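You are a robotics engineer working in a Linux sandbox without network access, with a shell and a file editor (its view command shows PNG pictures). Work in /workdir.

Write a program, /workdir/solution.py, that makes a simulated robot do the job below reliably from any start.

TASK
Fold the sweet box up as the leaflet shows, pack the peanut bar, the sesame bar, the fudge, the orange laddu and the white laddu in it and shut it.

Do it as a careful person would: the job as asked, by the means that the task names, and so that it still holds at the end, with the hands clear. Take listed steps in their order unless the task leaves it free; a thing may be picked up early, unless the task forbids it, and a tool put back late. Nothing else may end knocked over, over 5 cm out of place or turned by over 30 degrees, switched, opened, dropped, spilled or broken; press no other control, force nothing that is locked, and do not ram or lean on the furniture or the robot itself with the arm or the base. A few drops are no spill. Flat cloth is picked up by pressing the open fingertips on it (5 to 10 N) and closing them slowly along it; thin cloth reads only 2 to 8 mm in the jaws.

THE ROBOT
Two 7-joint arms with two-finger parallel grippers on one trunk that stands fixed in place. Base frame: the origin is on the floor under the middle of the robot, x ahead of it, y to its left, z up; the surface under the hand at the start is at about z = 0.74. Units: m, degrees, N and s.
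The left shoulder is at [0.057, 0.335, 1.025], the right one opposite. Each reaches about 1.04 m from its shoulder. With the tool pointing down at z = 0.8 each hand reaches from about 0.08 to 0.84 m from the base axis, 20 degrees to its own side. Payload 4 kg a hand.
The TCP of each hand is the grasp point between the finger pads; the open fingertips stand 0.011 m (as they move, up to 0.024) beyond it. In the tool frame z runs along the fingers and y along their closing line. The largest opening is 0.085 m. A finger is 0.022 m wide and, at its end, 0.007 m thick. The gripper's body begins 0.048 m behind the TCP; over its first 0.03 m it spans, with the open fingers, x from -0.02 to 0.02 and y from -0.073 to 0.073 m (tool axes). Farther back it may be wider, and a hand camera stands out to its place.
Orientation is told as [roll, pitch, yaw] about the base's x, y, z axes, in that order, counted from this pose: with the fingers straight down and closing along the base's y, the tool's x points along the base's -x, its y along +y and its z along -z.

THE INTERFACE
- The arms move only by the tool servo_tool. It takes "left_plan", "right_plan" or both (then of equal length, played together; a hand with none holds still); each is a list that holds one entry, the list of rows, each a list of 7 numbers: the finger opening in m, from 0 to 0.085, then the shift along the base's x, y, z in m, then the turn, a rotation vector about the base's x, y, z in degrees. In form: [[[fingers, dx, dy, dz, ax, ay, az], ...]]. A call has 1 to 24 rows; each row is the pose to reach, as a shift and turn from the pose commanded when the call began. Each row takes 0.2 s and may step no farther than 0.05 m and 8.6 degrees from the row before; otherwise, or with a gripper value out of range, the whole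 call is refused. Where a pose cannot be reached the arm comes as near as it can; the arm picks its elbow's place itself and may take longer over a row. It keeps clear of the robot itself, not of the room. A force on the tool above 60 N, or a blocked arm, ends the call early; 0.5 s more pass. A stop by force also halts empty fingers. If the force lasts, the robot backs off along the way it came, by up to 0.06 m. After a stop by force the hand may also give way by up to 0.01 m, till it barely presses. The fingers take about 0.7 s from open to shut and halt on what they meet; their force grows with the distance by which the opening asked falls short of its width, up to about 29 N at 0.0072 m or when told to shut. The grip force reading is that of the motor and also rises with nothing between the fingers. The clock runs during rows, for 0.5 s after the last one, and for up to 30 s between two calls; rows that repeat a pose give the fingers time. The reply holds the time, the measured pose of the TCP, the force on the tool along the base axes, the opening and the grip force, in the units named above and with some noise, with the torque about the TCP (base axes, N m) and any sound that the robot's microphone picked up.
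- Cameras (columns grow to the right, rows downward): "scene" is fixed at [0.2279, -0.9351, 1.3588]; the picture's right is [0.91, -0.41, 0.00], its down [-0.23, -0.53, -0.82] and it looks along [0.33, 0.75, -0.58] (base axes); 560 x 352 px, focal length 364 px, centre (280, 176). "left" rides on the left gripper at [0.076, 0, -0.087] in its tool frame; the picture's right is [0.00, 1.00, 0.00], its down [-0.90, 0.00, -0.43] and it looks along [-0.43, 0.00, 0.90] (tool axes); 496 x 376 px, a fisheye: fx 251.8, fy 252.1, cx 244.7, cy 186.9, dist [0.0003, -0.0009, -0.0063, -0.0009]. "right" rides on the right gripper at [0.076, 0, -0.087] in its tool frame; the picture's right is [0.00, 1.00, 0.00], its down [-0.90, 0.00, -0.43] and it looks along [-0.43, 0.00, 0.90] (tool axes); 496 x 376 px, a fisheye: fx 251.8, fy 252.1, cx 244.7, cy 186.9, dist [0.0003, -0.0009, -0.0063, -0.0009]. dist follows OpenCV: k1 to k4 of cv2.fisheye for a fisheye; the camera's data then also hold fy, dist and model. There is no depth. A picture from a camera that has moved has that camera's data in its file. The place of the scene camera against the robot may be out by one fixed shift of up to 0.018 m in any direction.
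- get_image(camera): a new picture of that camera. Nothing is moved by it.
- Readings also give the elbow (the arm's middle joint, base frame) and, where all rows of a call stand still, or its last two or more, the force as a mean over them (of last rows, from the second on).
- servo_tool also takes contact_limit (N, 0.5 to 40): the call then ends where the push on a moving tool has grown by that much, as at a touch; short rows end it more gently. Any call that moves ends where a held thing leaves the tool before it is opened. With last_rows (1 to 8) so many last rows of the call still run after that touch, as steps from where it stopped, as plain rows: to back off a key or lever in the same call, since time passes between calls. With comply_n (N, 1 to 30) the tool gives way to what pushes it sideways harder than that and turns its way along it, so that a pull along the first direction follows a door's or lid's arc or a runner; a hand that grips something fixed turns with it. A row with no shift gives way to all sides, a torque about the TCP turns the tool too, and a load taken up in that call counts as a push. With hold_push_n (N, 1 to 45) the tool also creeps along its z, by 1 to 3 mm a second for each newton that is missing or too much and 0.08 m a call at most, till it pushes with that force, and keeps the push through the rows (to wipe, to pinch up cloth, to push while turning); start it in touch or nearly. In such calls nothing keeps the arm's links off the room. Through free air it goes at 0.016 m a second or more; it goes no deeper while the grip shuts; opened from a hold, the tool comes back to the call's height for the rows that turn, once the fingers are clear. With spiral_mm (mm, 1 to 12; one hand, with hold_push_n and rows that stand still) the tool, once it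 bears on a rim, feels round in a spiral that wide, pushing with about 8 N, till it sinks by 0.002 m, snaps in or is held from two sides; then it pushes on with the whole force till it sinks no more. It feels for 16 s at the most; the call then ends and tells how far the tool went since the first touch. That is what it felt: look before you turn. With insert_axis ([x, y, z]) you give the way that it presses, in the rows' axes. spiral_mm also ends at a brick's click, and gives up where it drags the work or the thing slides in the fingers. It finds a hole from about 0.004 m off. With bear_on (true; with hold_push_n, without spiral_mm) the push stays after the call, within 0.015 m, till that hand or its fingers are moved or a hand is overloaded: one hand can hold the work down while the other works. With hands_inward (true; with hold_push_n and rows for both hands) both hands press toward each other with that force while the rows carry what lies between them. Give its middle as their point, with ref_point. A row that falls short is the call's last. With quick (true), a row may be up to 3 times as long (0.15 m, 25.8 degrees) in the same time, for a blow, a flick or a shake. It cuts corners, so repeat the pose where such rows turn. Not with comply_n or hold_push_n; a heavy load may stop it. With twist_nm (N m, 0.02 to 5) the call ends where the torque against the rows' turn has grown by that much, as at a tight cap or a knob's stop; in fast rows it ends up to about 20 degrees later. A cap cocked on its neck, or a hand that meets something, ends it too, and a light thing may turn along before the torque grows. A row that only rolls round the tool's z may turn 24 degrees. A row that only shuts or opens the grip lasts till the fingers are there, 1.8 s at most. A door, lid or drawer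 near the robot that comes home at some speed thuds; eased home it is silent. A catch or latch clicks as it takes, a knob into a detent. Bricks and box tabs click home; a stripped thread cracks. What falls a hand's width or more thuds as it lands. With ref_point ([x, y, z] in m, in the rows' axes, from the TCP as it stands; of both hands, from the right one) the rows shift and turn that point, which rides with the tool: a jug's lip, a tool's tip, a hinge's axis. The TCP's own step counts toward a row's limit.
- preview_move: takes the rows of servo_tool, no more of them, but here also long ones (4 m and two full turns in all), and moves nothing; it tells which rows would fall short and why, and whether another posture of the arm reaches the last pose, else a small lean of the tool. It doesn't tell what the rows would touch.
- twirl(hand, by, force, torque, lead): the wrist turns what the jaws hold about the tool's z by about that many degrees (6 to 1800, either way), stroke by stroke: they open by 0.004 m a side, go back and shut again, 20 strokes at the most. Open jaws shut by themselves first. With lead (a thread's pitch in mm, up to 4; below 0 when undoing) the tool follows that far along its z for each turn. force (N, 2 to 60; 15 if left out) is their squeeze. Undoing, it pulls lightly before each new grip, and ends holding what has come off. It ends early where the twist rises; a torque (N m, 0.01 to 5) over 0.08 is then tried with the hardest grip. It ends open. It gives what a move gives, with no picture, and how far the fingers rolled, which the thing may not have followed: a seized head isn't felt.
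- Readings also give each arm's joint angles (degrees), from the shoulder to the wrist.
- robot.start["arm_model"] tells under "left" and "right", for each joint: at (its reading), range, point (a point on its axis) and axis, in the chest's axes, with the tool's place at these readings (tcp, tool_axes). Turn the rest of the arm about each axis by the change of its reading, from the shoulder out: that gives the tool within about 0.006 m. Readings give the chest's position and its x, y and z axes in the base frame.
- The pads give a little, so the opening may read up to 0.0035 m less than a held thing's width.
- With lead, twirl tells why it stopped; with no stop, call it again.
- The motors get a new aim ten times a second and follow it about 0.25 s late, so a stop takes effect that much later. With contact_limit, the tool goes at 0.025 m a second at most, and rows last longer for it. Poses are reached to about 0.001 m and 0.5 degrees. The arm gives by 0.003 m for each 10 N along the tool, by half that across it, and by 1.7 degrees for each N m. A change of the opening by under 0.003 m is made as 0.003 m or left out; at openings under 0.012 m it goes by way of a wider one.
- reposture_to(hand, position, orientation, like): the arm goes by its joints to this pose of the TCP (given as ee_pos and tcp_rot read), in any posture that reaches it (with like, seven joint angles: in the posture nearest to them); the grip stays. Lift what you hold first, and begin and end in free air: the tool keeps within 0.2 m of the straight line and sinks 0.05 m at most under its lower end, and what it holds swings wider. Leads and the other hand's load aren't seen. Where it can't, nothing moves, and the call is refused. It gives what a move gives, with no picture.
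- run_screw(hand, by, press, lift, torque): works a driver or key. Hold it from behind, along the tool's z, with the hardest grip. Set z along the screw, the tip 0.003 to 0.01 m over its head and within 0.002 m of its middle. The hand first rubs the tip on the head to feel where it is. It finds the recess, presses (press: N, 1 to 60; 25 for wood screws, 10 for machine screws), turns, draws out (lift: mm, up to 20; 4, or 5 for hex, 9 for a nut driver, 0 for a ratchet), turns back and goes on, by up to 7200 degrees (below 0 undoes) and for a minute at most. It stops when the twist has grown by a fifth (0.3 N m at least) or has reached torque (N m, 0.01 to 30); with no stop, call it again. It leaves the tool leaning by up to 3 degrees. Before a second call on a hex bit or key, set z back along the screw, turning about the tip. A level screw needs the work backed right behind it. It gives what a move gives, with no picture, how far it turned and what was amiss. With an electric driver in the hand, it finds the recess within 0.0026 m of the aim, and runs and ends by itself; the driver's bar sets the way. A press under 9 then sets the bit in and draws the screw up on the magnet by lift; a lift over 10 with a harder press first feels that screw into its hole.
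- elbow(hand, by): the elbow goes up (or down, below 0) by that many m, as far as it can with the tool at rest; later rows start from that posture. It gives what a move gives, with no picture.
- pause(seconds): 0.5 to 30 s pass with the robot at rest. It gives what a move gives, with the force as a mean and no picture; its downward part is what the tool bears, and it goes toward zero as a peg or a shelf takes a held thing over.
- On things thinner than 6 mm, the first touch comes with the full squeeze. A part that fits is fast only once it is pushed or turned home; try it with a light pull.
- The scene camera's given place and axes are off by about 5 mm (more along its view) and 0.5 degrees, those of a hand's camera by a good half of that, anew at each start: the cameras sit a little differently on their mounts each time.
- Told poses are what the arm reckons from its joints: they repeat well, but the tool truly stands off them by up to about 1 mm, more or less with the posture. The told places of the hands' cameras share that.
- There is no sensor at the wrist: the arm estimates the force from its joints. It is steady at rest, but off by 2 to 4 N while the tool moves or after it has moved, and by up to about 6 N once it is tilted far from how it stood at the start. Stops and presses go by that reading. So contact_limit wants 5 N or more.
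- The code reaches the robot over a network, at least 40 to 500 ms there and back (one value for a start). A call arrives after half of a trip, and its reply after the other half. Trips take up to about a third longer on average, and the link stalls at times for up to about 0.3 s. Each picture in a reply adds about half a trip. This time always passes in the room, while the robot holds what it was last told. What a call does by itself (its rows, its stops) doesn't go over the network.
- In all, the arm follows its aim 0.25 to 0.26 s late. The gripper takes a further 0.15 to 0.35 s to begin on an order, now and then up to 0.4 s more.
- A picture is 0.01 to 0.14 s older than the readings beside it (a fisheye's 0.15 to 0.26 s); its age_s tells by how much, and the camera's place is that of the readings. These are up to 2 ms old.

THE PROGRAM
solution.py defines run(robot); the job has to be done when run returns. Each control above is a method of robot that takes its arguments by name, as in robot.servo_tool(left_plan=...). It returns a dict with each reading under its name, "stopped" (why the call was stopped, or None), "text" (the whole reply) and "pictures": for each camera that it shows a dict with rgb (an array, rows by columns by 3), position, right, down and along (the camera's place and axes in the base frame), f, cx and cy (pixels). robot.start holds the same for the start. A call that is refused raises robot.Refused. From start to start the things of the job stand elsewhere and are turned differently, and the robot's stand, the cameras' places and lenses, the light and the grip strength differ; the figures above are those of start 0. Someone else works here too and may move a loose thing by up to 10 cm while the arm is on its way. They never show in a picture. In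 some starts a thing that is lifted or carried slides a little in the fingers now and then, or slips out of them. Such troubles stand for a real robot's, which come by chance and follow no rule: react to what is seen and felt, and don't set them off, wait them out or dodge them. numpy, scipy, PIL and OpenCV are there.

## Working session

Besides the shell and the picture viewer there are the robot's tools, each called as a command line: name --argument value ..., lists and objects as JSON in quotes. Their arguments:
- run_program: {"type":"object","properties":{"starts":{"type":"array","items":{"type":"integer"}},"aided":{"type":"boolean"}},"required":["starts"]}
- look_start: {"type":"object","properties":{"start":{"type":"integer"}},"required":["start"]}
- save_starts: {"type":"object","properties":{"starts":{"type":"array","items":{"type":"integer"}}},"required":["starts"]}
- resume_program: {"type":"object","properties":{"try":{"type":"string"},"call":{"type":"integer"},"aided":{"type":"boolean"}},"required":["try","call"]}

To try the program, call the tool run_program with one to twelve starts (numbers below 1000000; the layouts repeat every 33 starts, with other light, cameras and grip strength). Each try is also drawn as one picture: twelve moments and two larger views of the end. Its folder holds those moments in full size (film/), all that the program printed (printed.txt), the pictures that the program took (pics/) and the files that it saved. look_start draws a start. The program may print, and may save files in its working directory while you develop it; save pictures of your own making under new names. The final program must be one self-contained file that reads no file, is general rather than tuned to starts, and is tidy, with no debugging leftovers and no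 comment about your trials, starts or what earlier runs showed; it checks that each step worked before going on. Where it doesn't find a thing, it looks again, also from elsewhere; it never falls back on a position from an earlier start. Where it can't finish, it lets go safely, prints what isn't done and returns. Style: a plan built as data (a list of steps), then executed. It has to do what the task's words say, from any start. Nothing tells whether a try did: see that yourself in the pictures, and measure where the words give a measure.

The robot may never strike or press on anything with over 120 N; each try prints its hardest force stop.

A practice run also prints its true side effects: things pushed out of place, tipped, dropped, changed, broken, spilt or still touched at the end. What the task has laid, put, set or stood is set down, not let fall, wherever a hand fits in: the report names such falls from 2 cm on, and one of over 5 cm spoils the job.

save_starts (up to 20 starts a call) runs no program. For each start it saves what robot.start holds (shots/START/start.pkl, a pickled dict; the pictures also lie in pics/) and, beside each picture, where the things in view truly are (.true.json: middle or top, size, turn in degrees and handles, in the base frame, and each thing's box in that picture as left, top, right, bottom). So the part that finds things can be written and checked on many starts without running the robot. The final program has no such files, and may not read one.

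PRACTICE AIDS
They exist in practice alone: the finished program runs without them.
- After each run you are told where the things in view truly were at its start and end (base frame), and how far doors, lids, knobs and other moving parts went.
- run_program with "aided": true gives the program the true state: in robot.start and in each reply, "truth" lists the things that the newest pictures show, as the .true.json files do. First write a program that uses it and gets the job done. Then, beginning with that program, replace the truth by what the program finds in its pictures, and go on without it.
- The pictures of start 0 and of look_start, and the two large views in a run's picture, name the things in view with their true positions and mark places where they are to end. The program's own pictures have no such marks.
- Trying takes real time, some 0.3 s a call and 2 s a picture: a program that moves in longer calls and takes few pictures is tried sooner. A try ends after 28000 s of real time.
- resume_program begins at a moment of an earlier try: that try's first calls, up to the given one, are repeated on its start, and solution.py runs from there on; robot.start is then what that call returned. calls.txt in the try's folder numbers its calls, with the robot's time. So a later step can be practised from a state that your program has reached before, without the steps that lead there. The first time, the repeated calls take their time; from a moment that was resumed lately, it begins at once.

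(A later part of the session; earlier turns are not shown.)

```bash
            give = aim[:3] + np.clip(excess / 1.6, -12, 12) - tip[:3]
            give *= min(1, MOST_GIVE / np.linalg.norm(give))
            self.move(5, **{hand: [np.r_[tip[:3] + give, aim[3:]]]})
        require(self.arms.force(hand)[2] > 12 and self.tip(hand)[2] < hold.pose[2] + 5, "the box isn't held down")
        self.holding = hold

    def let_go(self):
        """Opens the fingers a little and draws both hands up and away."""
        self.holding = None
        here = {hand: self.arms.measured(hand) for hand in HANDS}
        loose = {hand: shifted(q, opening=min(q[6] + 16, OPEN)) for hand, q in here.items()}
        self.arms.move({hand: [q] * 3 + [shifted(q, *(-70 * tool_axes(q)[:, 2] * (q[2] < 260)))]
                        for hand, q in loose.items()}, 15)


class Folder(Bench):
    """The steps that fold and shut the box."""

    def prise(self, name, push):
        """Lifts a flat panel off the table: the pad pushes on its rim and carries it up by friction."""
        edge, out = EDGES[name], PANELS[name].out

        def pad(angle, inward, z=0.0):
            return pad_at(name, edge.length * heading(angle) + (-inward, z), 4, edge.opening)

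        hand, inward = edge.hand, 0.8 * push
        self.go(**{hand: [pad(0, -10, 8)]})
        idle = self.felt(hand)[:2] @ out
        self.go(4, **{hand: [pad(0, -6, -0.7), pad(0, inward, -0.7)]})
        for _ in range(2):
            lack = push - (self.felt(hand)[:2] @ out - idle)
            if lack > 2:
                inward = min(inward + lack, MOST_GIVE)
                self.go(4, **{hand: [pad(0, inward, -0.7)]})
        slide = (pad(0, 0) - self.tip(hand))[:2] @ out
        give = inward - slide

        def carried(angle):
            return pad(angle, slide + give * np.interp(angle, (20, 60), (1, 0.6)), -0.4 * give * sin(angle))

        self.go(edge.length / 7, **{hand: [carried(angle) for angle in (10, 20, 30, 40, 50, 60, 45, 30)]})
        self.go(12, **{hand: [pad(25, -10), pad(12, -10), pad(12, -10)]})
        self.box.angle[name] = rest_angle(55)
        self.look(*HANDS, unknown={name: (0, 45)})

    def fold_up(self, name, fold):
        """Turns a panel up to this angle with the other hand holding the box, and lets it spring back."""
        edge, out = EDGES[name], PANELS[name].out
        hand, above = edge.hand, pad_at(name, np.array([edge.length + 10, 75]), 4, edge.opening)
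        self.hold(edge.hold, **{hand: above})
        self.look(*HANDS)
        for push in (1, 1.2):
            if self.box.angle[name] < 12:
                self.prise(name, push * edge.push)
        first = self.box.angle[name] - 6
        require(first > 6, f"the {name} stays flat")
        self.go(**{hand: [shifted(pad_behind(name, max(first, 18)), *(9 * out))]})
        self.go(edge.length / 5, **{hand: [pad_behind(name, a) for a in sweep(max(first, 18), fold, 11)]})
        goal, onward, extra = pad_behind(name, fold), np.r_[-out * sin(fold), cos(fold)], 0
        for _ in range(3 if fold > 150 else 0):
            short = (goal - self.tip(hand))[:3] @ onward
            if short < 2 or extra >= MOST_GIVE:
                break
            extra = min(extra + 2 * short, MOST_GIVE)
            self.go(6, **{hand: [shifted(goal, *(extra * onward))]})
        back = [pad_behind(name, a) for a in sweep(fold, rest_angle(fold) - 15, 20)]
        self.go(16, **{hand: back + [shifted(back[-1], *(12 * out), 10)]})
        self.go(**{hand: [shifted(back[-1], *(12 * out), 55)] * 2})
        self.box.angle[name] = rest_angle(fold)

    def raise_panel(self, name, fold, least):
        """Folds a panel so far over that it stays up at `least` degrees."""
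        unknown = {name: (0, 105), **{ear: (-66, 30) for ear in family(name)[1:]}}
        for extra in (0, 6):
            if self.box.angle[name] < least:
                self.fold_up(name, fold + extra)
                self.look(*HANDS, unknown=unknown)
        require(self.box.angle[name] >= least, f"the {name} doesn't stay up")

    def turn_ear(self, name, hold, yaw, lean, fold, least):
        """Sweeps an ear inward, so far that it stays at `least` degrees."""
        hand = "left" if hold.hand == "right" else "right"
        self.hold(hold, **{hand: at_height(behind_ear(name, self.box.angle[name] - 20, yaw, lean), TRAVEL_Z)})
        self.look(*HANDS, unknown={name: (-66, 96)})
        path = [behind_ear(name, a, yaw, lean) for a in sweep(self.box.angle[name] - 20, fold, 15)]
        self.go(25, **{hand: [at_height(path[0], 70), path[0]]})
        self.go(14, **{hand: path[1:]})
        back = [behind_ear(name, a, yaw, lean) for a in sweep(fold, rest_angle(fold) - 20, 25)]
        self.go(25, **{hand: back[1:] + [at_height(back[-1], TRAVEL_Z)] * 2})
        self.box.angle[name] = rest_angle(fold)
        self.look(*HANDS, unknown={name: (-66, 105)})
        require(self.box.angle[name] >= least, f"the {name} doesn't stay in")

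    def raise_front(self):
        self.fold_up("front wall", 90)
        self.look(*HANDS, unknown={"front wall": (0, 90)})
        require(self.box.angle["front wall"] > 25, "the front wall stays flat")

    def roll_in(self):
        """Stands the front wall up, rolls the inner wall over the ears and squeezes it to its slots."""
        first = max(self.box.angle["front wall"] - 14, 20)
        self.hold(RIGHT_ON_FLOOR, left=shifted(behind_front(first), y=10, z=60))
        self.go(18, left=[behind_front(a) for a in sweep(first, 90, 10)])
        self.go(7, left=[rolling(a) for a in sweep(15, 90, 15)])
        self.go(4, left=[rolling(a) for a in sweep(105, 165, 15)])
        for squeeze in ((85, 8, 26), (88, 8, 20), (91, 9, 14), (93.5, 10, 8), (95, 14, 0), (97, 22, 0)):
            if self.tip("left")[6] > 11.5:
                self.go(3, left=[astride_front(*squeeze)] * 2)
        thickness = self.tip("left")[6]
        self.go(25, left=[astride_front(93.5, 16, 32)] * 3 + [astride_front(93.5, TRAVEL_Z, 32)])
        self.box.angle.update({name: 89.0 for name in CREASES if "side" in name or "front" in name})
        self.box.angle.update({"wall top": 80.0, "inner wall": 100.0})
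        require(7.5 < thickness <= 11.5, "the inner wall didn't reach its slots")

    def seat_tabs(self):
        """Presses the front wall's top until both tabs have clicked into the floor."""
        press = pose(0, 88, 44, 270, opening=80)
        self.over(left=at_height(press, TRAVEL_Z), right=eye_over(0, -190, 220, -180))
        self.look(*HANDS, unknown={"front wall": (30, 93)})
        require(self.box.angle["front wall"] > 80, "the front wall has sprung open")
        for deeper in (0, 5, 10):
            self.go(left=[at_height(press, 60)])
            self.go(4, left=[shifted(press, z=-deeper)] * 2)
            if self.arms.clicks >= 2:
                break
        self.go(15, left=[at_height(press, 75)])
        require(self.arms.clicks >= 2, "the tabs didn't click")

    def raise_back(self):
        """Takes the flap and swings the back wall upright, so that it stays off the table."""
        self.hold(LEFT_ON_FLOOR, right=on_flap(0, 55, -60, 45))
        self.look(*HANDS, unknown={"back wall": (0, 45), "flap": (15, 90)})
        back, flap = max(self.box.angle["back wall"], 0), self.box.angle["flap"] + 6
        self.go(25, right=[on_flap(back, flap, -30, 40), on_flap(back, flap, 17, 40)] + [on_flap(back, flap, 18, 0)] * 3)
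        require(1.5 < self.tip("right")[6] < 6, "the flap isn't between the fingers")
        self.go(25, right=[on_flap(a, np.interp(a, (0, 90), (flap, 42)), 18, 0) for a in sweep(back, 96, 6)])
        self.go(25, right=[on_flap(a, 45, 18, 0) for a in sweep(90, 42, 6)])
        self.go(right=[on_flap(42, 45, 18, 45)] * 4 + [on_flap(42, 45, -30, 45)] * 2)
        self.box.angle["back wall"] = 24.0
        self.look(*HANDS, unknown={"back wall": (0, 60), "lid": (-12, 30), "flap": (15, 90)})
        require(self.lid_slope() > 15, "the back wall has sunk back to the table")

    def lid_slope(self):
        """How steeply the open lid's end stands over the back wall's foot."""
        y, z = along_lid(self.box.angle["back wall"], self.box.angle["lid"], LID_LENGTH)
        return np.degrees(np.arctan2(z, -WALL_Y - y))

    def shut_lid(self):
        """Swings the lid over against the left hand as a stop, tucks the flap in and presses it home."""
        stop = pose(0, 107, 38, 90, (0, 45), 60)
        self.over(200, right=pose(0, -420, 200, -180, (0, -25)))
        self.over(left=shifted(stop, y=20, z=40))
        self.look(*HANDS, unknown={"back wall": (0, 60), "lid": (-12, 30)})
        slope = self.lid_slope()
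        under = behind_lid(slope, 0, 165, 60, gap=16)
        self.go(left=[shifted(stop, y=10), stop], right=[shifted(under, y=-70, z=20), under])
        self.go(25, right=[behind_lid(a, 0, np.interp(a, (40, 90), (165, 140)), np.interp(a, (40, 90), (60, 55)),
                                      gap=np.interp(a, (slope, slope + 20), (10, 0))) for a in sweep(slope, 90, 6)]
                + [behind_lid(90, a, 140, 55) for a in (8, 16, 24, 30)])
        self.go(12, right=[behind_lid(90, 30 + 10 * k, 140 - 55 * k, 55, min(1, 1.5 * k) * OPEN)
                           for k in sweep(0.1, 1, 0.1)] + [astride_lid(45)] * 2)
        self.box.angle.update({"back wall": 90.0, "lid": 43.0})
        self.look("left")
        self.go(10, right=[astride_lid(gape) for gape in sweep(45, 24, 5)])
        self.go(left=[pose(0, 160, 70, 90, (0, 40), 40), before_flap(160, 105), before_flap(135, 105)])
        self.box.angle["lid"] = 65.0
        self.look("left", unknown={"lid": (45, 90), "flap": (15, 90)})
        self.go(8, left=[before_flap(116, 103), before_flap(103, 88), before_flap(91, 74, 5)])
        self.go(6, left=[before_flap(84, 58.5, 12)], right=[astride_lid(19)])
        self.go(6, right=[astride_lid(gape) for gape in (15, 12, 9)])
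        self.go(10, left=[before_flap(115, 59, 12), before_flap(125, 105), before_flap(125, 105)])
        self.box.angle.update({"lid": 82.0, "flap": 95.0})
        self.look("left", unknown={"lid": (60, 93), "flap": (15, 99)})
        require(self.box.angle["flap"] > 75 and self.box.angle["lid"] > 78, "the flap isn't inside")
        self.go(left=[before_flap(72, 100)], right=[astride_lid(7)])
        stopped = self.arms.move({"left": [self.box.to_table(before_flap(72, 51))]}, 8, contact_limit=14)
        require(not stopped, "the lid doesn't go down")
        self.go(20, left=[before_flap(72, 100)], right=[shifted(astride_lid(7), y=-30, z=45)])
        self.over(left=eye_over(0, 130, 230, 180), right=eye_over(0, -190, 230, -180))
        self.box.angle.update({"lid": 90.0, "flap": 90.0})
        self.look(*HANDS, unknown={"lid": (45, 93)})
        require(self.box.angle["back wall"] + self.box.angle["lid"] > 176, "the lid has come up again")


E
cat > src/f_pack.py <<'E'
class Job(Folder):
    """The steps that survey the table, lay the work out and pack the sweets."""

    def __init__(self, robot):
        super().__init__(robot)
        self.sweets = {}
        self.packed = []
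        self.bare = None
        self.table_edge = None
        self.work_place = None

    def calibrate(self):
        """Finds the blank, and takes both cameras' errors from views of it from all round."""
        pictures = {hand: [self.picture(hand)] for hand in HANDS}

        def views():
            self.gain = {hand: colour_gain(hand, pictures[hand]) for hand in HANDS}
            return [View(hand, picture, self.gain[hand], self.errors[hand])
                    for hand in HANDS for picture in pictures[hand]]

        self.box.search(views())
        spots = {}
        for hand, y in (("left", 130), ("right", -220)):
            away = self.box.to_table(pose(0, y, 0))[:2] - SHOULDER[hand][:2]
            spots[hand] = SHOULDER[hand][:2] + away * min(1, 650 / np.linalg.norm(away))
        spots["right"][1] = min(spots["right"][1], spots["left"][1] - 300)
        for yaw, z in ((0, 90), (90, 210), (180, 80)):
            self.travel(z, left=pose(*spots["left"], z, yaw, opening=OPEN),
                        right=pose(*spots["right"], z, -yaw, opening=OPEN))
            for hand in HANDS:
                pictures[hand].append(self.picture(hand))
        seen = views()
        self.box.search(seen)
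        self.box.fit(seen, (25, 12), {})
        _, share = self.box.fit(seen, (10, 6, 3, 2), {}, self.errors)
        require(share > 0.6, "the blank isn't to be seen")

    def find_sweets(self):
        """Looks the table over until all sweets that aren't packed are found. Returns the views."""
        wanted = [name for name in SWEETS if name not in self.packed]
        views, found = [], []
        for x, y in ((540, 190), (730, 190), (540, 20), (560, 350), (780, 320), (700, 0), (450, 150)):
            self.travel(left=eye_over(x, y, 340, 180))
            views.append(self.view("left"))
            found += [seen for name in wanted for seen in sightings(views[-1], name, (x + 60, y), 270)
                      if seen[2][0] > self.table_edge and not self.is_packed_sweet(seen[2])]
            self.sweets = sort_out(found)
            if len(views) > 1 and len(self.sweets) == len(wanted):
                return views
        raise Trouble("not found: " + ", ".join(name for name in wanted if name not in self.sweets))

    def is_packed_sweet(self, place):
        spot = tuple(self.box.local(place[:2]))
        return any(cv2.pointPolygonTest(np.float32(footprint(name, np.array(SWEETS[name].slot))), spot, True) > -8
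                   for name in self.packed)

    def survey(self):
        """Finds the table's near edge, the sweets and the bare wood between them."""
        self.travel(left=eye_over(540, 190, 340, 180), right=eye_over(420, -300, 340, -180))
        views = [self.view(hand) for hand in HANDS]

        def seen(layer):
            return np.max([sample(layer(view) * view.clear, view.project(grid(MAP_XS, MAP_YS, 0)))
                           for view in views], axis=0) > 0.5

        wood = seen(lambda view: view.wood)
        other = seen(lambda view: 1 - view.card) & ~wood
        balance = (other.astype(int) - wood)[MAP_XS < 620][:, MAP_YS < 350].sum(axis=1)
        self.table_edge = MAP_XS[np.argmax(np.cumsum(balance))]
        views += self.find_sweets()
        self.bare = cv2.medianBlur(seen(lambda view: view.wood).astype(np.uint8), 5)
        x = np.clip(self.table_edge + 115, 530, 590)
        rightmost = SHOULDER["left"][1] - 60 - np.sqrt(712 ** 2 - (x - SHOULDER["left"][0]) ** 2)
        places = [np.array([x, y, 0]) for y in sweep(-200, rightmost, 10)]
        self.work_place = min(places, key=lambda place: len(self.in_the_way(place)))

    def way_to(self, goal):
        """The blank's places as it slides to the goal, turning about its middle."""
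        middle = np.array([0, -80])
        start, end = (np.r_[placed(middle, place), place[2]] for place in (self.box.place, goal))
        count = int(np.max(np.abs(end - start) / (12, 12, 3))) + 2
        return [np.r_[placed(-middle, place), place[2]] for place in np.linspace(start, end, count)]

    def distance_to_work(self, goal):
        """A map of the distance to where the blank will slide and be folded."""
        free = np.ones(self.bare.shape, np.uint8)
        for place, margin in [(place, 1) for place in self.way_to(goal)[1:]] + [(goal, 10)]:
            for panel in PANELS.values():
                corners = np.int32(np.round((placed(panel.outline, place) - (MAP_XS[0], MAP_YS[0]))[:, ::-1] / 4))
                cv2.fillPoly(free, [corners], 0)
                cv2.polylines(free, [corners], True, 0, margin)
        return 4 * cv2.distanceTransform(free, cv2.DIST_L2, 5)

    def in_the_way(self, goal):
        distance = self.distance_to_work(goal)
        return [name for name, place in self.sweets.items() if np.min(sample(
            distance, (top_points(name, place)[None, :, 1::-1] - (MAP_YS[0], MAP_XS[0])) / 4, 99)) < 1]

    def free_spots(self, name, allowed):
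        """Spots of bare table for a sweet, the nearest first."""
        radius = np.linalg.norm(footprint(name, np.zeros(3)), axis=1).max()
        spots = grid(MAP_XS, MAP_YS, 0)[..., :2]
        room = np.minimum(4 * cv2.distanceTransform(self.bare, cv2.DIST_L2, 5), allowed)
        for other, place in self.sweets.items():
            if other != name:
                room = np.minimum(room, np.linalg.norm(spots - place[:2], axis=2) - SWEETS[other].length / 2)
        room[np.linalg.norm(spots - SHOULDER["left"][:2], axis=2) > 690] = 0
        cost = np.linalg.norm(spots - self.sweets[name][:2], axis=2) + 8 * np.maximum(radius + 30 - room, 0)
        usable = room > radius + 8
        require(usable.any(), f"there is no room for the {name}")
        return spots[usable][np.argsort(cost[usable])]

    def set_aside(self, name, allowed):
        self.find_again(name)
        spot = self.free_spots(name, allowed)[0]
        radial = np.degrees(np.arctan2(*(spot - SHOULDER["left"][:2])[::-1]))
        grasp = self.choose_grasp(name, [np.r_[spot, radial + turn] for turn in (0, 45, 90, 135)], 0)
        require(grasp, f"the fingers don't get at the {name}")
        self.carry(name, grasp, 42)

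    def make_room(self):
        for _ in SWEETS:
            for name in self.in_the_way(self.work_place)[:1]:
                self.set_aside(name, self.distance_to_work(self.work_place))

    def lay_straight(self):
        """Slides the blank to the work place under both hands' fingertips."""
        for _ in range(5):
            presses = {"left": pose(0, 60, 9, 112, (-12, 30)), "right": pose(0, -230, 3, -225)}
            for hand, q in presses.items():
                q[0] = np.clip(self.table_edge + 45 - self.box.to_table(q)[0], 0, 70)
            self.over(**{hand: at_height(q, TRAVEL_Z) for hand, q in presses.items()})
            self.look(*HANDS)
            if np.all(np.abs(self.box.place - self.work_place) < (7, 7, 2.5)):
                return
            self.go(**{hand: [shifted(q, z=8)] for hand, q in presses.items()})
            self.go(6, **{hand: [shifted(q, z=-7)] for hand, q in presses.items()})
            way = [Box(place) for place in self.way_to(self.work_place)]
            self.move(20, **{hand: [box.to_table(shifted(q, z=-7)) for box in way] for hand, q in presses.items()})
            self.box.place = self.work_place.copy()
            self.over(**{hand: at_height(q, TRAVEL_Z) for hand, q in presses.items()})
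            views = [self.view(hand) for hand in HANDS]
            self.box.search(views)
            self.fits(views, {})
        raise Trouble("the blank doesn't slide into place")

    def draw_near(self):
        """Takes the tray by its front wall and draws it toward the sweets, where both hands reach the lid."""
        self.over(left=astride_front(93.3, 75, 35))
        self.look(*HANDS)
        tops = np.concatenate([top_points(name, place) for name, place in self.sweets.items()])
        ahead = tops[np.abs(tops[:, 0] - self.work_place[0]) < 115, 1]
        self.go(25, left=[astride_front(93.3, 25, 35)] + [astride_front(93.3, 25, 7)] * 4)
        require(7.5 < self.tip("left")[6] < 12, "the front wall isn't between the fingers")
        self.box.place = np.array([self.work_place[0], np.min(ahead - 140, initial=-100), 0])
        self.go(15, left=[astride_front(93.3, 25, 7)])
        self.go(25, left=[astride_front(93.3, 25, 35)] * 3 + [astride_front(93.3, TRAVEL_Z, 35)] * 2)
        self.look(*HANDS)

    def find_again(self, name):
        """Looks at a sweet from close above, following it if it has been moved."""
        for _ in range(4):
            last = self.sweets[name]
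            away = last[:2] - SHOULDER["left"][:2]
            yaw = 180 + np.degrees(np.arctan2(away[1], away[0]))
            eyes = [eye_over(*(last[:2] + short * heading(yaw)), 200, yaw, tilt)
                    for short, tilt in ((-25, 10), (0, 25), (20, 35), (50, 45), (120, 45))]
            self.travel(left=next((q for q in eyes if reaches("left", q)), eyes[-1]))
            others = [(1.0, other, place) for other, place in self.sweets.items() if other != name]
            found = [seen for seen in sightings(self.view("left"), name, last, 130) if not self.is_packed_sweet(seen[2])]
            place = sort_out(others + found).get(name)
            if place is None:
                self.find_sweets()
                continue
            self.sweets[name] = place
            if np.linalg.norm((place - last)[:2]) < 25:
                return
        raise Trouble(f"the {name} isn't to be seen")

    def choose_grasp(self, name, goals, floor):
        """The best poses in which the left hand takes a sweet and sets it down at one of the goals."""
        sweet, place = SWEETS[name], self.sweets[name]
        obstacles = np.concatenate(
            [self.box.folded(RIM_PANEL, np.c_[RIM_POINT, np.full(len(RIM_POINT), CARD)])]
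            + [top_points(other, at) for other, at in self.sweets.items() if other != name])
        toward = SHOULDER["left"][:2] - place[:2]
        low = 10 if sweet.shape == "ball" else 6
        options = []
        for turn, tilt, sway, spare in itertools.product(
                range(0, 360, SYMMETRY[sweet.shape]), sweep(-45, 45, 15), (0, 10), (20, 10)):
            yaw, z = (place[2] + 90 + turn + 15) % 360 - 15, low + FINGER_HALF_WIDTH * abs(sin(tilt))
            across = heading(yaw + 90) * np.sign(toward @ heading(yaw + 90))
            pick = pose(*place[:2], z + sway / 4, yaw, tilt * heading(yaw) + sway * across, sweet.width + spare)
            if not (wrist_turns("left", pick) and reaches("left", pick, shifted(pick, z=70))):
                continue
            room = min(room_around(pick, obstacles), 12)
            for goal, flip in itertools.product(goals, (90, 270)):
                end = (goal[2] + flip + 15) % 360 - 15
                put = pose(*goal[:2], pick[2] + floor, end, tilt * heading(end), sweet.width + 7)
                if room > 3 and wrist_turns("left", put) and reaches("left", put, shifted(put, z=70)):
                    cost = (abs(tilt) + 5 * sway - spare - 6 * room
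                            + 0.08 * (abs(yaw - self.arms.aim["left"][3]) + abs(end - yaw)))
                    options.append((cost, Grasp(pick, put, goal)))
        options.sort(key=lambda option: option[0])
        return next((grasp for _, grasp in options if room_around(grasp.put, obstacles) > 3), None)

    def carry(self, name, grasp, lift):
        """Picks a sweet up, carries it low and sets it down."""
        pick, put, goal = grasp
        width = SWEETS[name].width
        grip = width - 4
        self.travel(left=shifted(pick, z=36))
        require(not self.arms.move({"left": [pick]}, 12, contact_limit=8), f"the fingers came down on the {name}")
        self.move(left=[shifted(pick, opening=grip)] * 3)
        require(self.arms.grip_force("left") > 1.5, f"the {name} isn't between the fingers")
        path = [shifted(q, z=z, opening=grip) for q, z in ((pick, lift), (put, lift), (put, 36))]
        require(not self.arms.move({"left": path}, 35, carrying=True), f"the {name} slipped out")
        self.arms.move({"left": [shifted(put, z=0.5, opening=grip)]}, 12, carrying=True, contact_limit=8)
        down = shifted(self.arms.aim["left"], opening=put[6])
        self.move(25, left=[down] * 3 + [at_height(down, TRAVEL_Z)])
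        self.sweets[name] = goal

    def pack(self, name):
        """Lays a sweet in its place in the box; one that lies awkwardly is first set down nearer."""
        self.over(left=eye_over(10, 40, 200, 160, 15))
        self.look(*HANDS)
        x, y, yaw = SWEETS[name].slot
        goals = [np.r_[placed(np.array([x, y]), self.box.place), yaw + self.box.place[2]]]
        self.find_again(name)
        grasp = self.choose_grasp(name, goals, CARD)
        if not grasp:
            self.set_aside(name, self.distance_to_work(self.box.place) + 60)
            self.find_again(name)
            grasp = self.choose_grasp(name, goals, CARD)
        require(grasp, f"the fingers don't get at the {name}")
        self.carry(name, grasp, 64)
        self.packed.append(name)
        del self.sweets[name]


Step = namedtuple("Step", "what action arguments", defaults=[()])
PLAN = [
    Step("find the blank", Job.calibrate),
    Step("find the sweets", Job.survey),
    Step("clear the work place", Job.make_room),
    Step("lay the blank straight", Job.lay_straight),
    Step("fold the near side up", Job.raise_panel, ("near side", 160, 78)),
    Step("fold the far side up", Job.raise_panel, ("far side", 160, 78)),
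    Step("turn the near front ear in", Job.turn_ear, ("near front ear", RIGHT_ON_FLOOR, 180, (0, 10), 135, 50)),
    Step("turn the far front ear in", Job.turn_ear, ("far front ear", RIGHT_ON_FLOOR, 180, (-9, 12), 135, 50)),
    Step("fold the front wall up", Job.raise_front),
    Step("roll the inner wall in", Job.roll_in),
    Step("press the tabs home", Job.seat_tabs),
    Step("draw the tray nearer", Job.draw_near),
    Step("turn the near back ear in", Job.turn_ear, ("near back ear", LEFT_ON_FLOOR, -180, (0, -10), 180, 82)),
    Step("turn the far back ear in", Job.turn_ear, ("far back ear", LEFT_ON_FLOOR, -180, (0, -10), 180, 82)),
    Step("crease the near wing", Job.raise_panel, ("near wing", 172, 85)),
    Step("crease the far wing", Job.raise_panel, ("far wing", 172, 85)),
    Step("crease the flap", Job.raise_panel, ("flap", 108, 38)),
    Step("fold the back wall up", Job.raise_back),
    *(Step("pack the " + name, Job.pack, (name,)) for name in SWEETS),
    Step("shut the lid", Job.shut_lid),
]
ATTEMPTS = 4


def carry_out(job, step):
    """Tries a step until its checks pass, letting go and looking anew in between."""
    for attempt in range(ATTEMPTS):
        try:
            if attempt and job.gain:
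                job.find_box()
            step.action(job, *step.arguments)
            return True
        except (Trouble, job.robot.Refused) as trouble:
            print(f"{step.what}: {trouble}")
            job.let_go()
    return False


def run(robot):
    job = Job(robot)
    for number, step in enumerate(PLAN):
        if not carry_out(job, step):
            print("Not done: " + "; ".join(rest.what for rest in PLAN[number:]))
            return
    print("The box is folded, packed and shut.")
E
python3 - <<'E'
s=open('/workdir/src/c_sweets.py').read()
s=s.replace('''def layers(sweet):''','''def top_points(name, place):
    """Points all over the sweet's top."""
    rim = footprint(name, place)
    rim = np.concatenate([np.linspace(a, b, int(np.linalg.norm(b - a) / 5) + 1, endpoint=False)
                          for a, b in zip(rim, np.roll(rim, -1, 0))])
    points = np.concatenate([place[:2] + (rim - place[:2]) * share for share in (1, 0.75, 0.5, 0.25)])
    return np.c_[points, np.full(len(points), SWEETS[name].height)]


def layers(sweet):''').replace('LEAST_LIKENESS = 0.7\n','LEAST_LIKENESS = 0.76\n\nGrasp = namedtuple("Grasp", "pick put goal")\n')
open('/workdir/src/c_sweets.py','w').write(s)
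s=open('/workdir/src/a_arms.py').read()
s=s.replace('''class Arms:''','''def wrist_turns(hand, q):
    """Whether the last joint has this yaw well within its range."""
    x, y = q[:2] - SHOULDER[hand][:2]
    return abs(abs(q[3] - np.degrees(np.arctan2(y, x))) - 137) < 155


class Arms:''')
open('/workdir/src/a_arms.py','w').write(s)
E
cat > src/dev.py <<'E'


# ======================= development harness (not part of the final file)
import pickle,base64,zlib,sys,time,traceback
TN={'front wall':'front wall','wall top':'wall top','inner wall':'inner wall','back wall':'back wall','lid':'lid','flap':'lid flap'}
for e_,t_ in (('near','right'),('far','left')): TN.update({e_+' side':t_+' side',e_+' front ear':t_+' front ear',e_+' back ear':t_+' back ear',e_+' wing':t_+' lid wing'})
def ab(n): return {'far wing':'fwi','near wing':'nwi'}.get(n) or ''.join(w[0] for w in n.split())
def trueplace(T):
    K={'front wall':(0,96.6),'back wall':(0,-96.6),'left side':(91.5,0),'right side':(-91.5,0)}; A=[];B=[]
    for t in T:
        if t['name']=='sweet box': A.append((0,0)); B.append(t['centre'][:2])
        elif t['name'][10:] in K: A.append(K[t['name'][10:]]); B.append(t['pivot'][:2])
    if len(A)<2: return None
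    a=np.array(A)@[1,1j]; b=np.array(B)@[1,1j]*1000; r=np.sum((b-b.mean())*np.conj(a-a.mean())); r/=abs(r); o=b.mean()-r*a.mean()
    return np.array([o.real,o.imag,np.degrees(np.angle(r))])
class Spy:
    def __init__(s,robot): s.r=robot; s.start=robot.start; s.Refused=robot.Refused; s.n=0; s.log=open('log.txt','w'); s.pics=[]; s.last=robot.start; s.job=None
    def p(s,*a): print(*a,file=s.log,flush=True)
    def servo_tool(s,**k):
        r=s.last=s.r.servo_tool(**k); s.n+=1; j=s.job; j.arms.reading=r
        f=sys._getframe(1)
        while f.f_code.co_name in ('move','go','travel','over'): f=f.f_back
        o=f"  {s.n} {f.f_code.co_name}:{f.f_lineno-f.f_code.co_firstlineno} t{r['t']:.0f}"
        for h in HANDS:
            if h+'_plan' in k: q=j.tip(h); o+=f" {h[0].upper()} {q[0]:.1f} {q[1]:.1f} {q[2]:.1f}|{q[3]:.0f} {q[4]:.0f} {q[5]:.0f} w{q[6]:.1f}"+(f" g{j.arms.grip_force(h):.0f}" if j.arms.grip_force(h)>1 else '')
            F=j.felt(h)
            if np.abs(F).max()>2.5: o+=f" f{h[0]}("+' '.join(f'{x:.0f}' for x in F)+')'
        s.p(o)
        for l in r['text'].split('\n'):
            if not l.startswith(('t:','left_','right_','chest','stops so')) and 'joints allow' not in l: s.p(f'!! {s.n}',l[:170])
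        return r
    def get_image(s,camera):
        r=s.last=s.r.get_image(camera=camera); s.n+=1; j=s.job
        s.pics.append(dict(n=s.n,hand=camera,pic=r['pictures'][camera],truth=r.get('truth'),place=j.box.place.copy(),angle=dict(j.box.angle),step=s.step)); return r
def run(robot):
    spy=Spy(robot); job=spy.job=Job(spy); first=0; states={}
    HOLDS=[None,LEFT_ON_FLOOR,RIGHT_ON_FLOOR,LEFT_ON_LID]
    if STATE:
        S=pickle.loads(zlib.decompress(base64.b64decode(STATE))); spy.n=S.pop('n'); w=S.pop('what'); first=[p.what for p in PLAN].index(w)
        job.box.place=S.pop('place'); job.box.angle=S.pop('angle'); job.arms.aim=S.pop('aim'); job.arms.clicks=S.pop('clicks'); job.holding=HOLDS[S.pop('hold')]; job.__dict__.update(S)
    fit=Box.fit
    def logfit(b,views,reach,doubt,errors=None):
        r=fit(b,views,reach,doubt,errors)
        if reach[-1]<=3:
            T=spy.last.get('truth') or []; tp=trueplace(T); A={t['name'][10:]:t['now'] for t in T if 'now' in t}
            o=f" V{spy.n} {r[0]} {r[1]:.2f} at {b.place.round(1)}"+(f" err {(b.place-tp).round(1)}" if tp is not None else '')
            for n in CREASES:
                a=b.angle[n]; t=A.get(TN[n])
                if abs(a-shown.get(n,0))>2.5 or (t is not None and abs(a-t)>4): o+=f" {ab(n)}={a:.0f}"+(f"/{t:.0f}" if t is not None else ''); shown[n]=a
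            spy.p(re.sub(' +',' ',o))
            if errors: spy.p(' V cal',*[e.round(1).tolist() for e in errors.values()])
        return r
    shown={}; Box.fit=logfit
    so=sort_out
    def logsort(found):
        P=so(found); T={t['name']:t for t in spy.last.get('truth') or []}; o=f' S{spy.n}'
        for sc,n,p in found:
            if P.get(n) is p and sc<1: o+=f" {n.split()[0]} {sc:.2f} "+(f"e{(p[:2]-np.array(T[n]['centre'][:2])*1000).round().tolist()}" if n in T else str(p.round().tolist()))
        spy.p(o.replace('.0,',',').replace('.0]',']')); return P
    globals()['sort_out']=logsort
    globals()['print']=lambda *a,**k:(__builtins__['print'] if isinstance(__builtins__,dict) else __builtins__.print)(*(a if k else ('XX',spy.n)+a),**(k or dict(file=spy.log,flush=True)))
    lg=job.let_go
    def let_go(): spy.get_image('scene'); return lg() if ATTEMPTS>1 else None
    job.let_go=let_go
    try:
        for i,step in list(enumerate(PLAN))[first:]:
            S={k:v for k,v in job.__dict__.items() if k not in ('robot','arms','box','holding','let_go')}
            S.update(n=spy.n,what=step.what,place=job.box.place,angle=job.box.angle,aim=job.arms.aim,clicks=job.arms.clicks,hold=[h is job.holding for h in HOLDS].index(True))
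            states[i]=pickle.dumps(S); spy.step=i
            spy.p(f"== {i} {step.what} (call {spy.n}, t {spy.last['t']:.0f})"+(f" edge {job.table_edge} work {job.work_place}" if i==2 else ''))
            if i==STOP: HOOK(job,spy); break
            if not carry_out(job,step): spy.p('XX FAILED'); break
        else: spy.p(f"== DONE t {spy.last['t']:.0f}")
    except Exception: spy.p('XX',traceback.format_exc()[-900:])
    finally:
        pickle.dump(states,open('states.pkl','wb')); pickle.dump(dict(pics=spy.pics,gain=job.gain,errors=job.errors),open('out.pkl','wb'))
def HOOK(job,spy): pass
E
cat > mk.py <<'E'
#!/usr/bin/env python3
# mk.py final | mk.py [stop=N] [att=N] [res=RUN:STEP] [hook=file]
import sys,glob,pickle,base64,zlib,py_compile
s=''.join(open(f).read() for f in sorted(glob.glob('/workdir/src/?_*.py')))
open('/workdir/core.py','w').write(s)
if sys.argv[1:]!=['final']:
    o=dict(a.split('=') for a in sys.argv[1:]); st=''
    if 'res' in o:
        r,i=o['res'].split(':'); d=glob.glob(f'/workdir/runs/{r}_*')[0]; b=pickle.load(open(d+'/states.pkl','rb'))[int(i)]
        st=base64.b64encode(zlib.compress(b)).decode(); print('resume',d.split('/')[-1],'call',pickle.loads(b)['n'])
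    s+=open('/workdir/src/dev.py').read()+f"STOP={o.get('stop',99)}\nSTATE={st!r}\n"+(f"ATTEMPTS={o['att']}\n" if 'att' in o else '')+(open(o['hook']).read() if 'hook' in o else '')
open('/workdir/solution.py','w').write(s); py_compile.compile('/workdir/solution.py',doraise=True)
E
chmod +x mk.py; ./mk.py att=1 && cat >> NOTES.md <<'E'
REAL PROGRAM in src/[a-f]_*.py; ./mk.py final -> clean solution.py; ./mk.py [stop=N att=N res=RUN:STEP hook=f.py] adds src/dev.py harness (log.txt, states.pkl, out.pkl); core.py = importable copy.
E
python3 - <<'E'
import sys; sys.path.insert(0,'/workdir')
from core import *
import pickle,time
from lay import things
# offline check of grasp choice and clearing on true layouts
class R: pass
for s in range(33):
    r=R(); r.start=pickle.load(open(f'shots/{s}/start.pkl','rb')); j=Job(r); T=things(s)
    t=T['sweet box']; j.box.place=np.r_[np.array(t['centre'][:2])*1000,wrap(t['yaw']-180)]
    j.sweets={n:np.r_[np.array(T[n]['centre'][:2])*1000,T[n]['yaw']] for n in SWEETS if n in T}
    o=''
    for n in j.sweets:
        g=j.choose_grasp(n,[np.array([480,390,a]) for a in (0,45,90,135)],0)
        if not g: o+=f' {n}:NONE {j.sweets[n]}'
        elif np.hypot(*g.pick[4:6])>16 or g.pick[6]<SWEETS[n].width+15: o+=f' {n.split()[0]}:{np.hypot(*g.pick[4:6]):.0f},w{g.pick[6]:.0f}'
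    if o: print(s,o,end=';')
print(j.arms.aim)
for s in (0,1,2,3,7):
    d=pickle.load(open(f'shots/{s}/start.pkl','rb')); p=np.array(d['left_ee_pos']); print(round(np.degrees(np.arctan2(p[1]-.33,p[0]-.06))),d['left_joint angles'][6],end=' | ')
E
```

```text
1  sesame:0,w50;3  fudge:30,w64;5  sesame:30,w60 white:30,w61;8  sesame:45,w60;11  peanut:45,w60;16  peanut:45,w60;20  sesame:45,w60;25  sesame:18,w50 fudge:45,w64;27  sesame bar:NONE [775.  -5. 148.];28  sesame bar:NONE [894. 159. -14.];29  fudge:30,w64;30  sesame:30,w60;31  orange:30,w61;{'left': array([501.4       , 209.4       , 261.01844276,   0.        ,
         0.        ,   0.        ,  85.        ]), 'right': array([ 5.16700000e+02, -1.67700000e+02,  2.55718443e+02,  1.00000000e-01,
        0.00000000e+00,  0.00000000e+00,  8.50000000e+01])}
-4 137.3 | -26 143.6 | 3 -162.2 | -19 139.4 | -27 142.6 | 
```

```bash
cd /workdir && wc -l src/*.py && cat mk.py
```

```text
  181 src/a_arms.py
  320 src/b_box.py
  121 src/c_sweets.py
  125 src/d_paths.py
   77 src/dev.py
  275 src/e_job.py
  287 src/f_pack.py
 1386 total
#!/usr/bin/env python3
# mk.py final | mk.py [stop=N] [att=N] [res=RUN:STEP] [hook=file]
import sys,glob,pickle,base64,zlib,py_compile
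s=''.join(open(f).read() for f in sorted(glob.glob('/workdir/src/?_*.py')))
open('/workdir/core.py','w').write(s)
if sys.argv[1:]!=['final']:
    o=dict(a.split('=') for a in sys.argv[1:]); st=''
    if 'res' in o:
        r,i=o['res'].split(':'); d=glob.glob(f'/workdir/runs/{r}_*')[0]; b=pickle.load(open(d+'/states.pkl','rb'))[int(i)]
        st=base64.b64encode(zlib.compress(b)).decode(); print('resume',d.split('/')[-1],'call',pickle.loads(b)['n'])
    s+=open('/workdir/src/dev.py').read()+f"STOP={o.get('stop',99)}\nSTATE={st!r}\n"+(f"ATTEMPTS={o['att']}\n" if 'att' in o else '')+(open(o['hook']).read() if 'hook' in o else '')
open('/workdir/solution.py','w').write(s); py_compile.compile('/workdir/solution.py',doraise=True)
```

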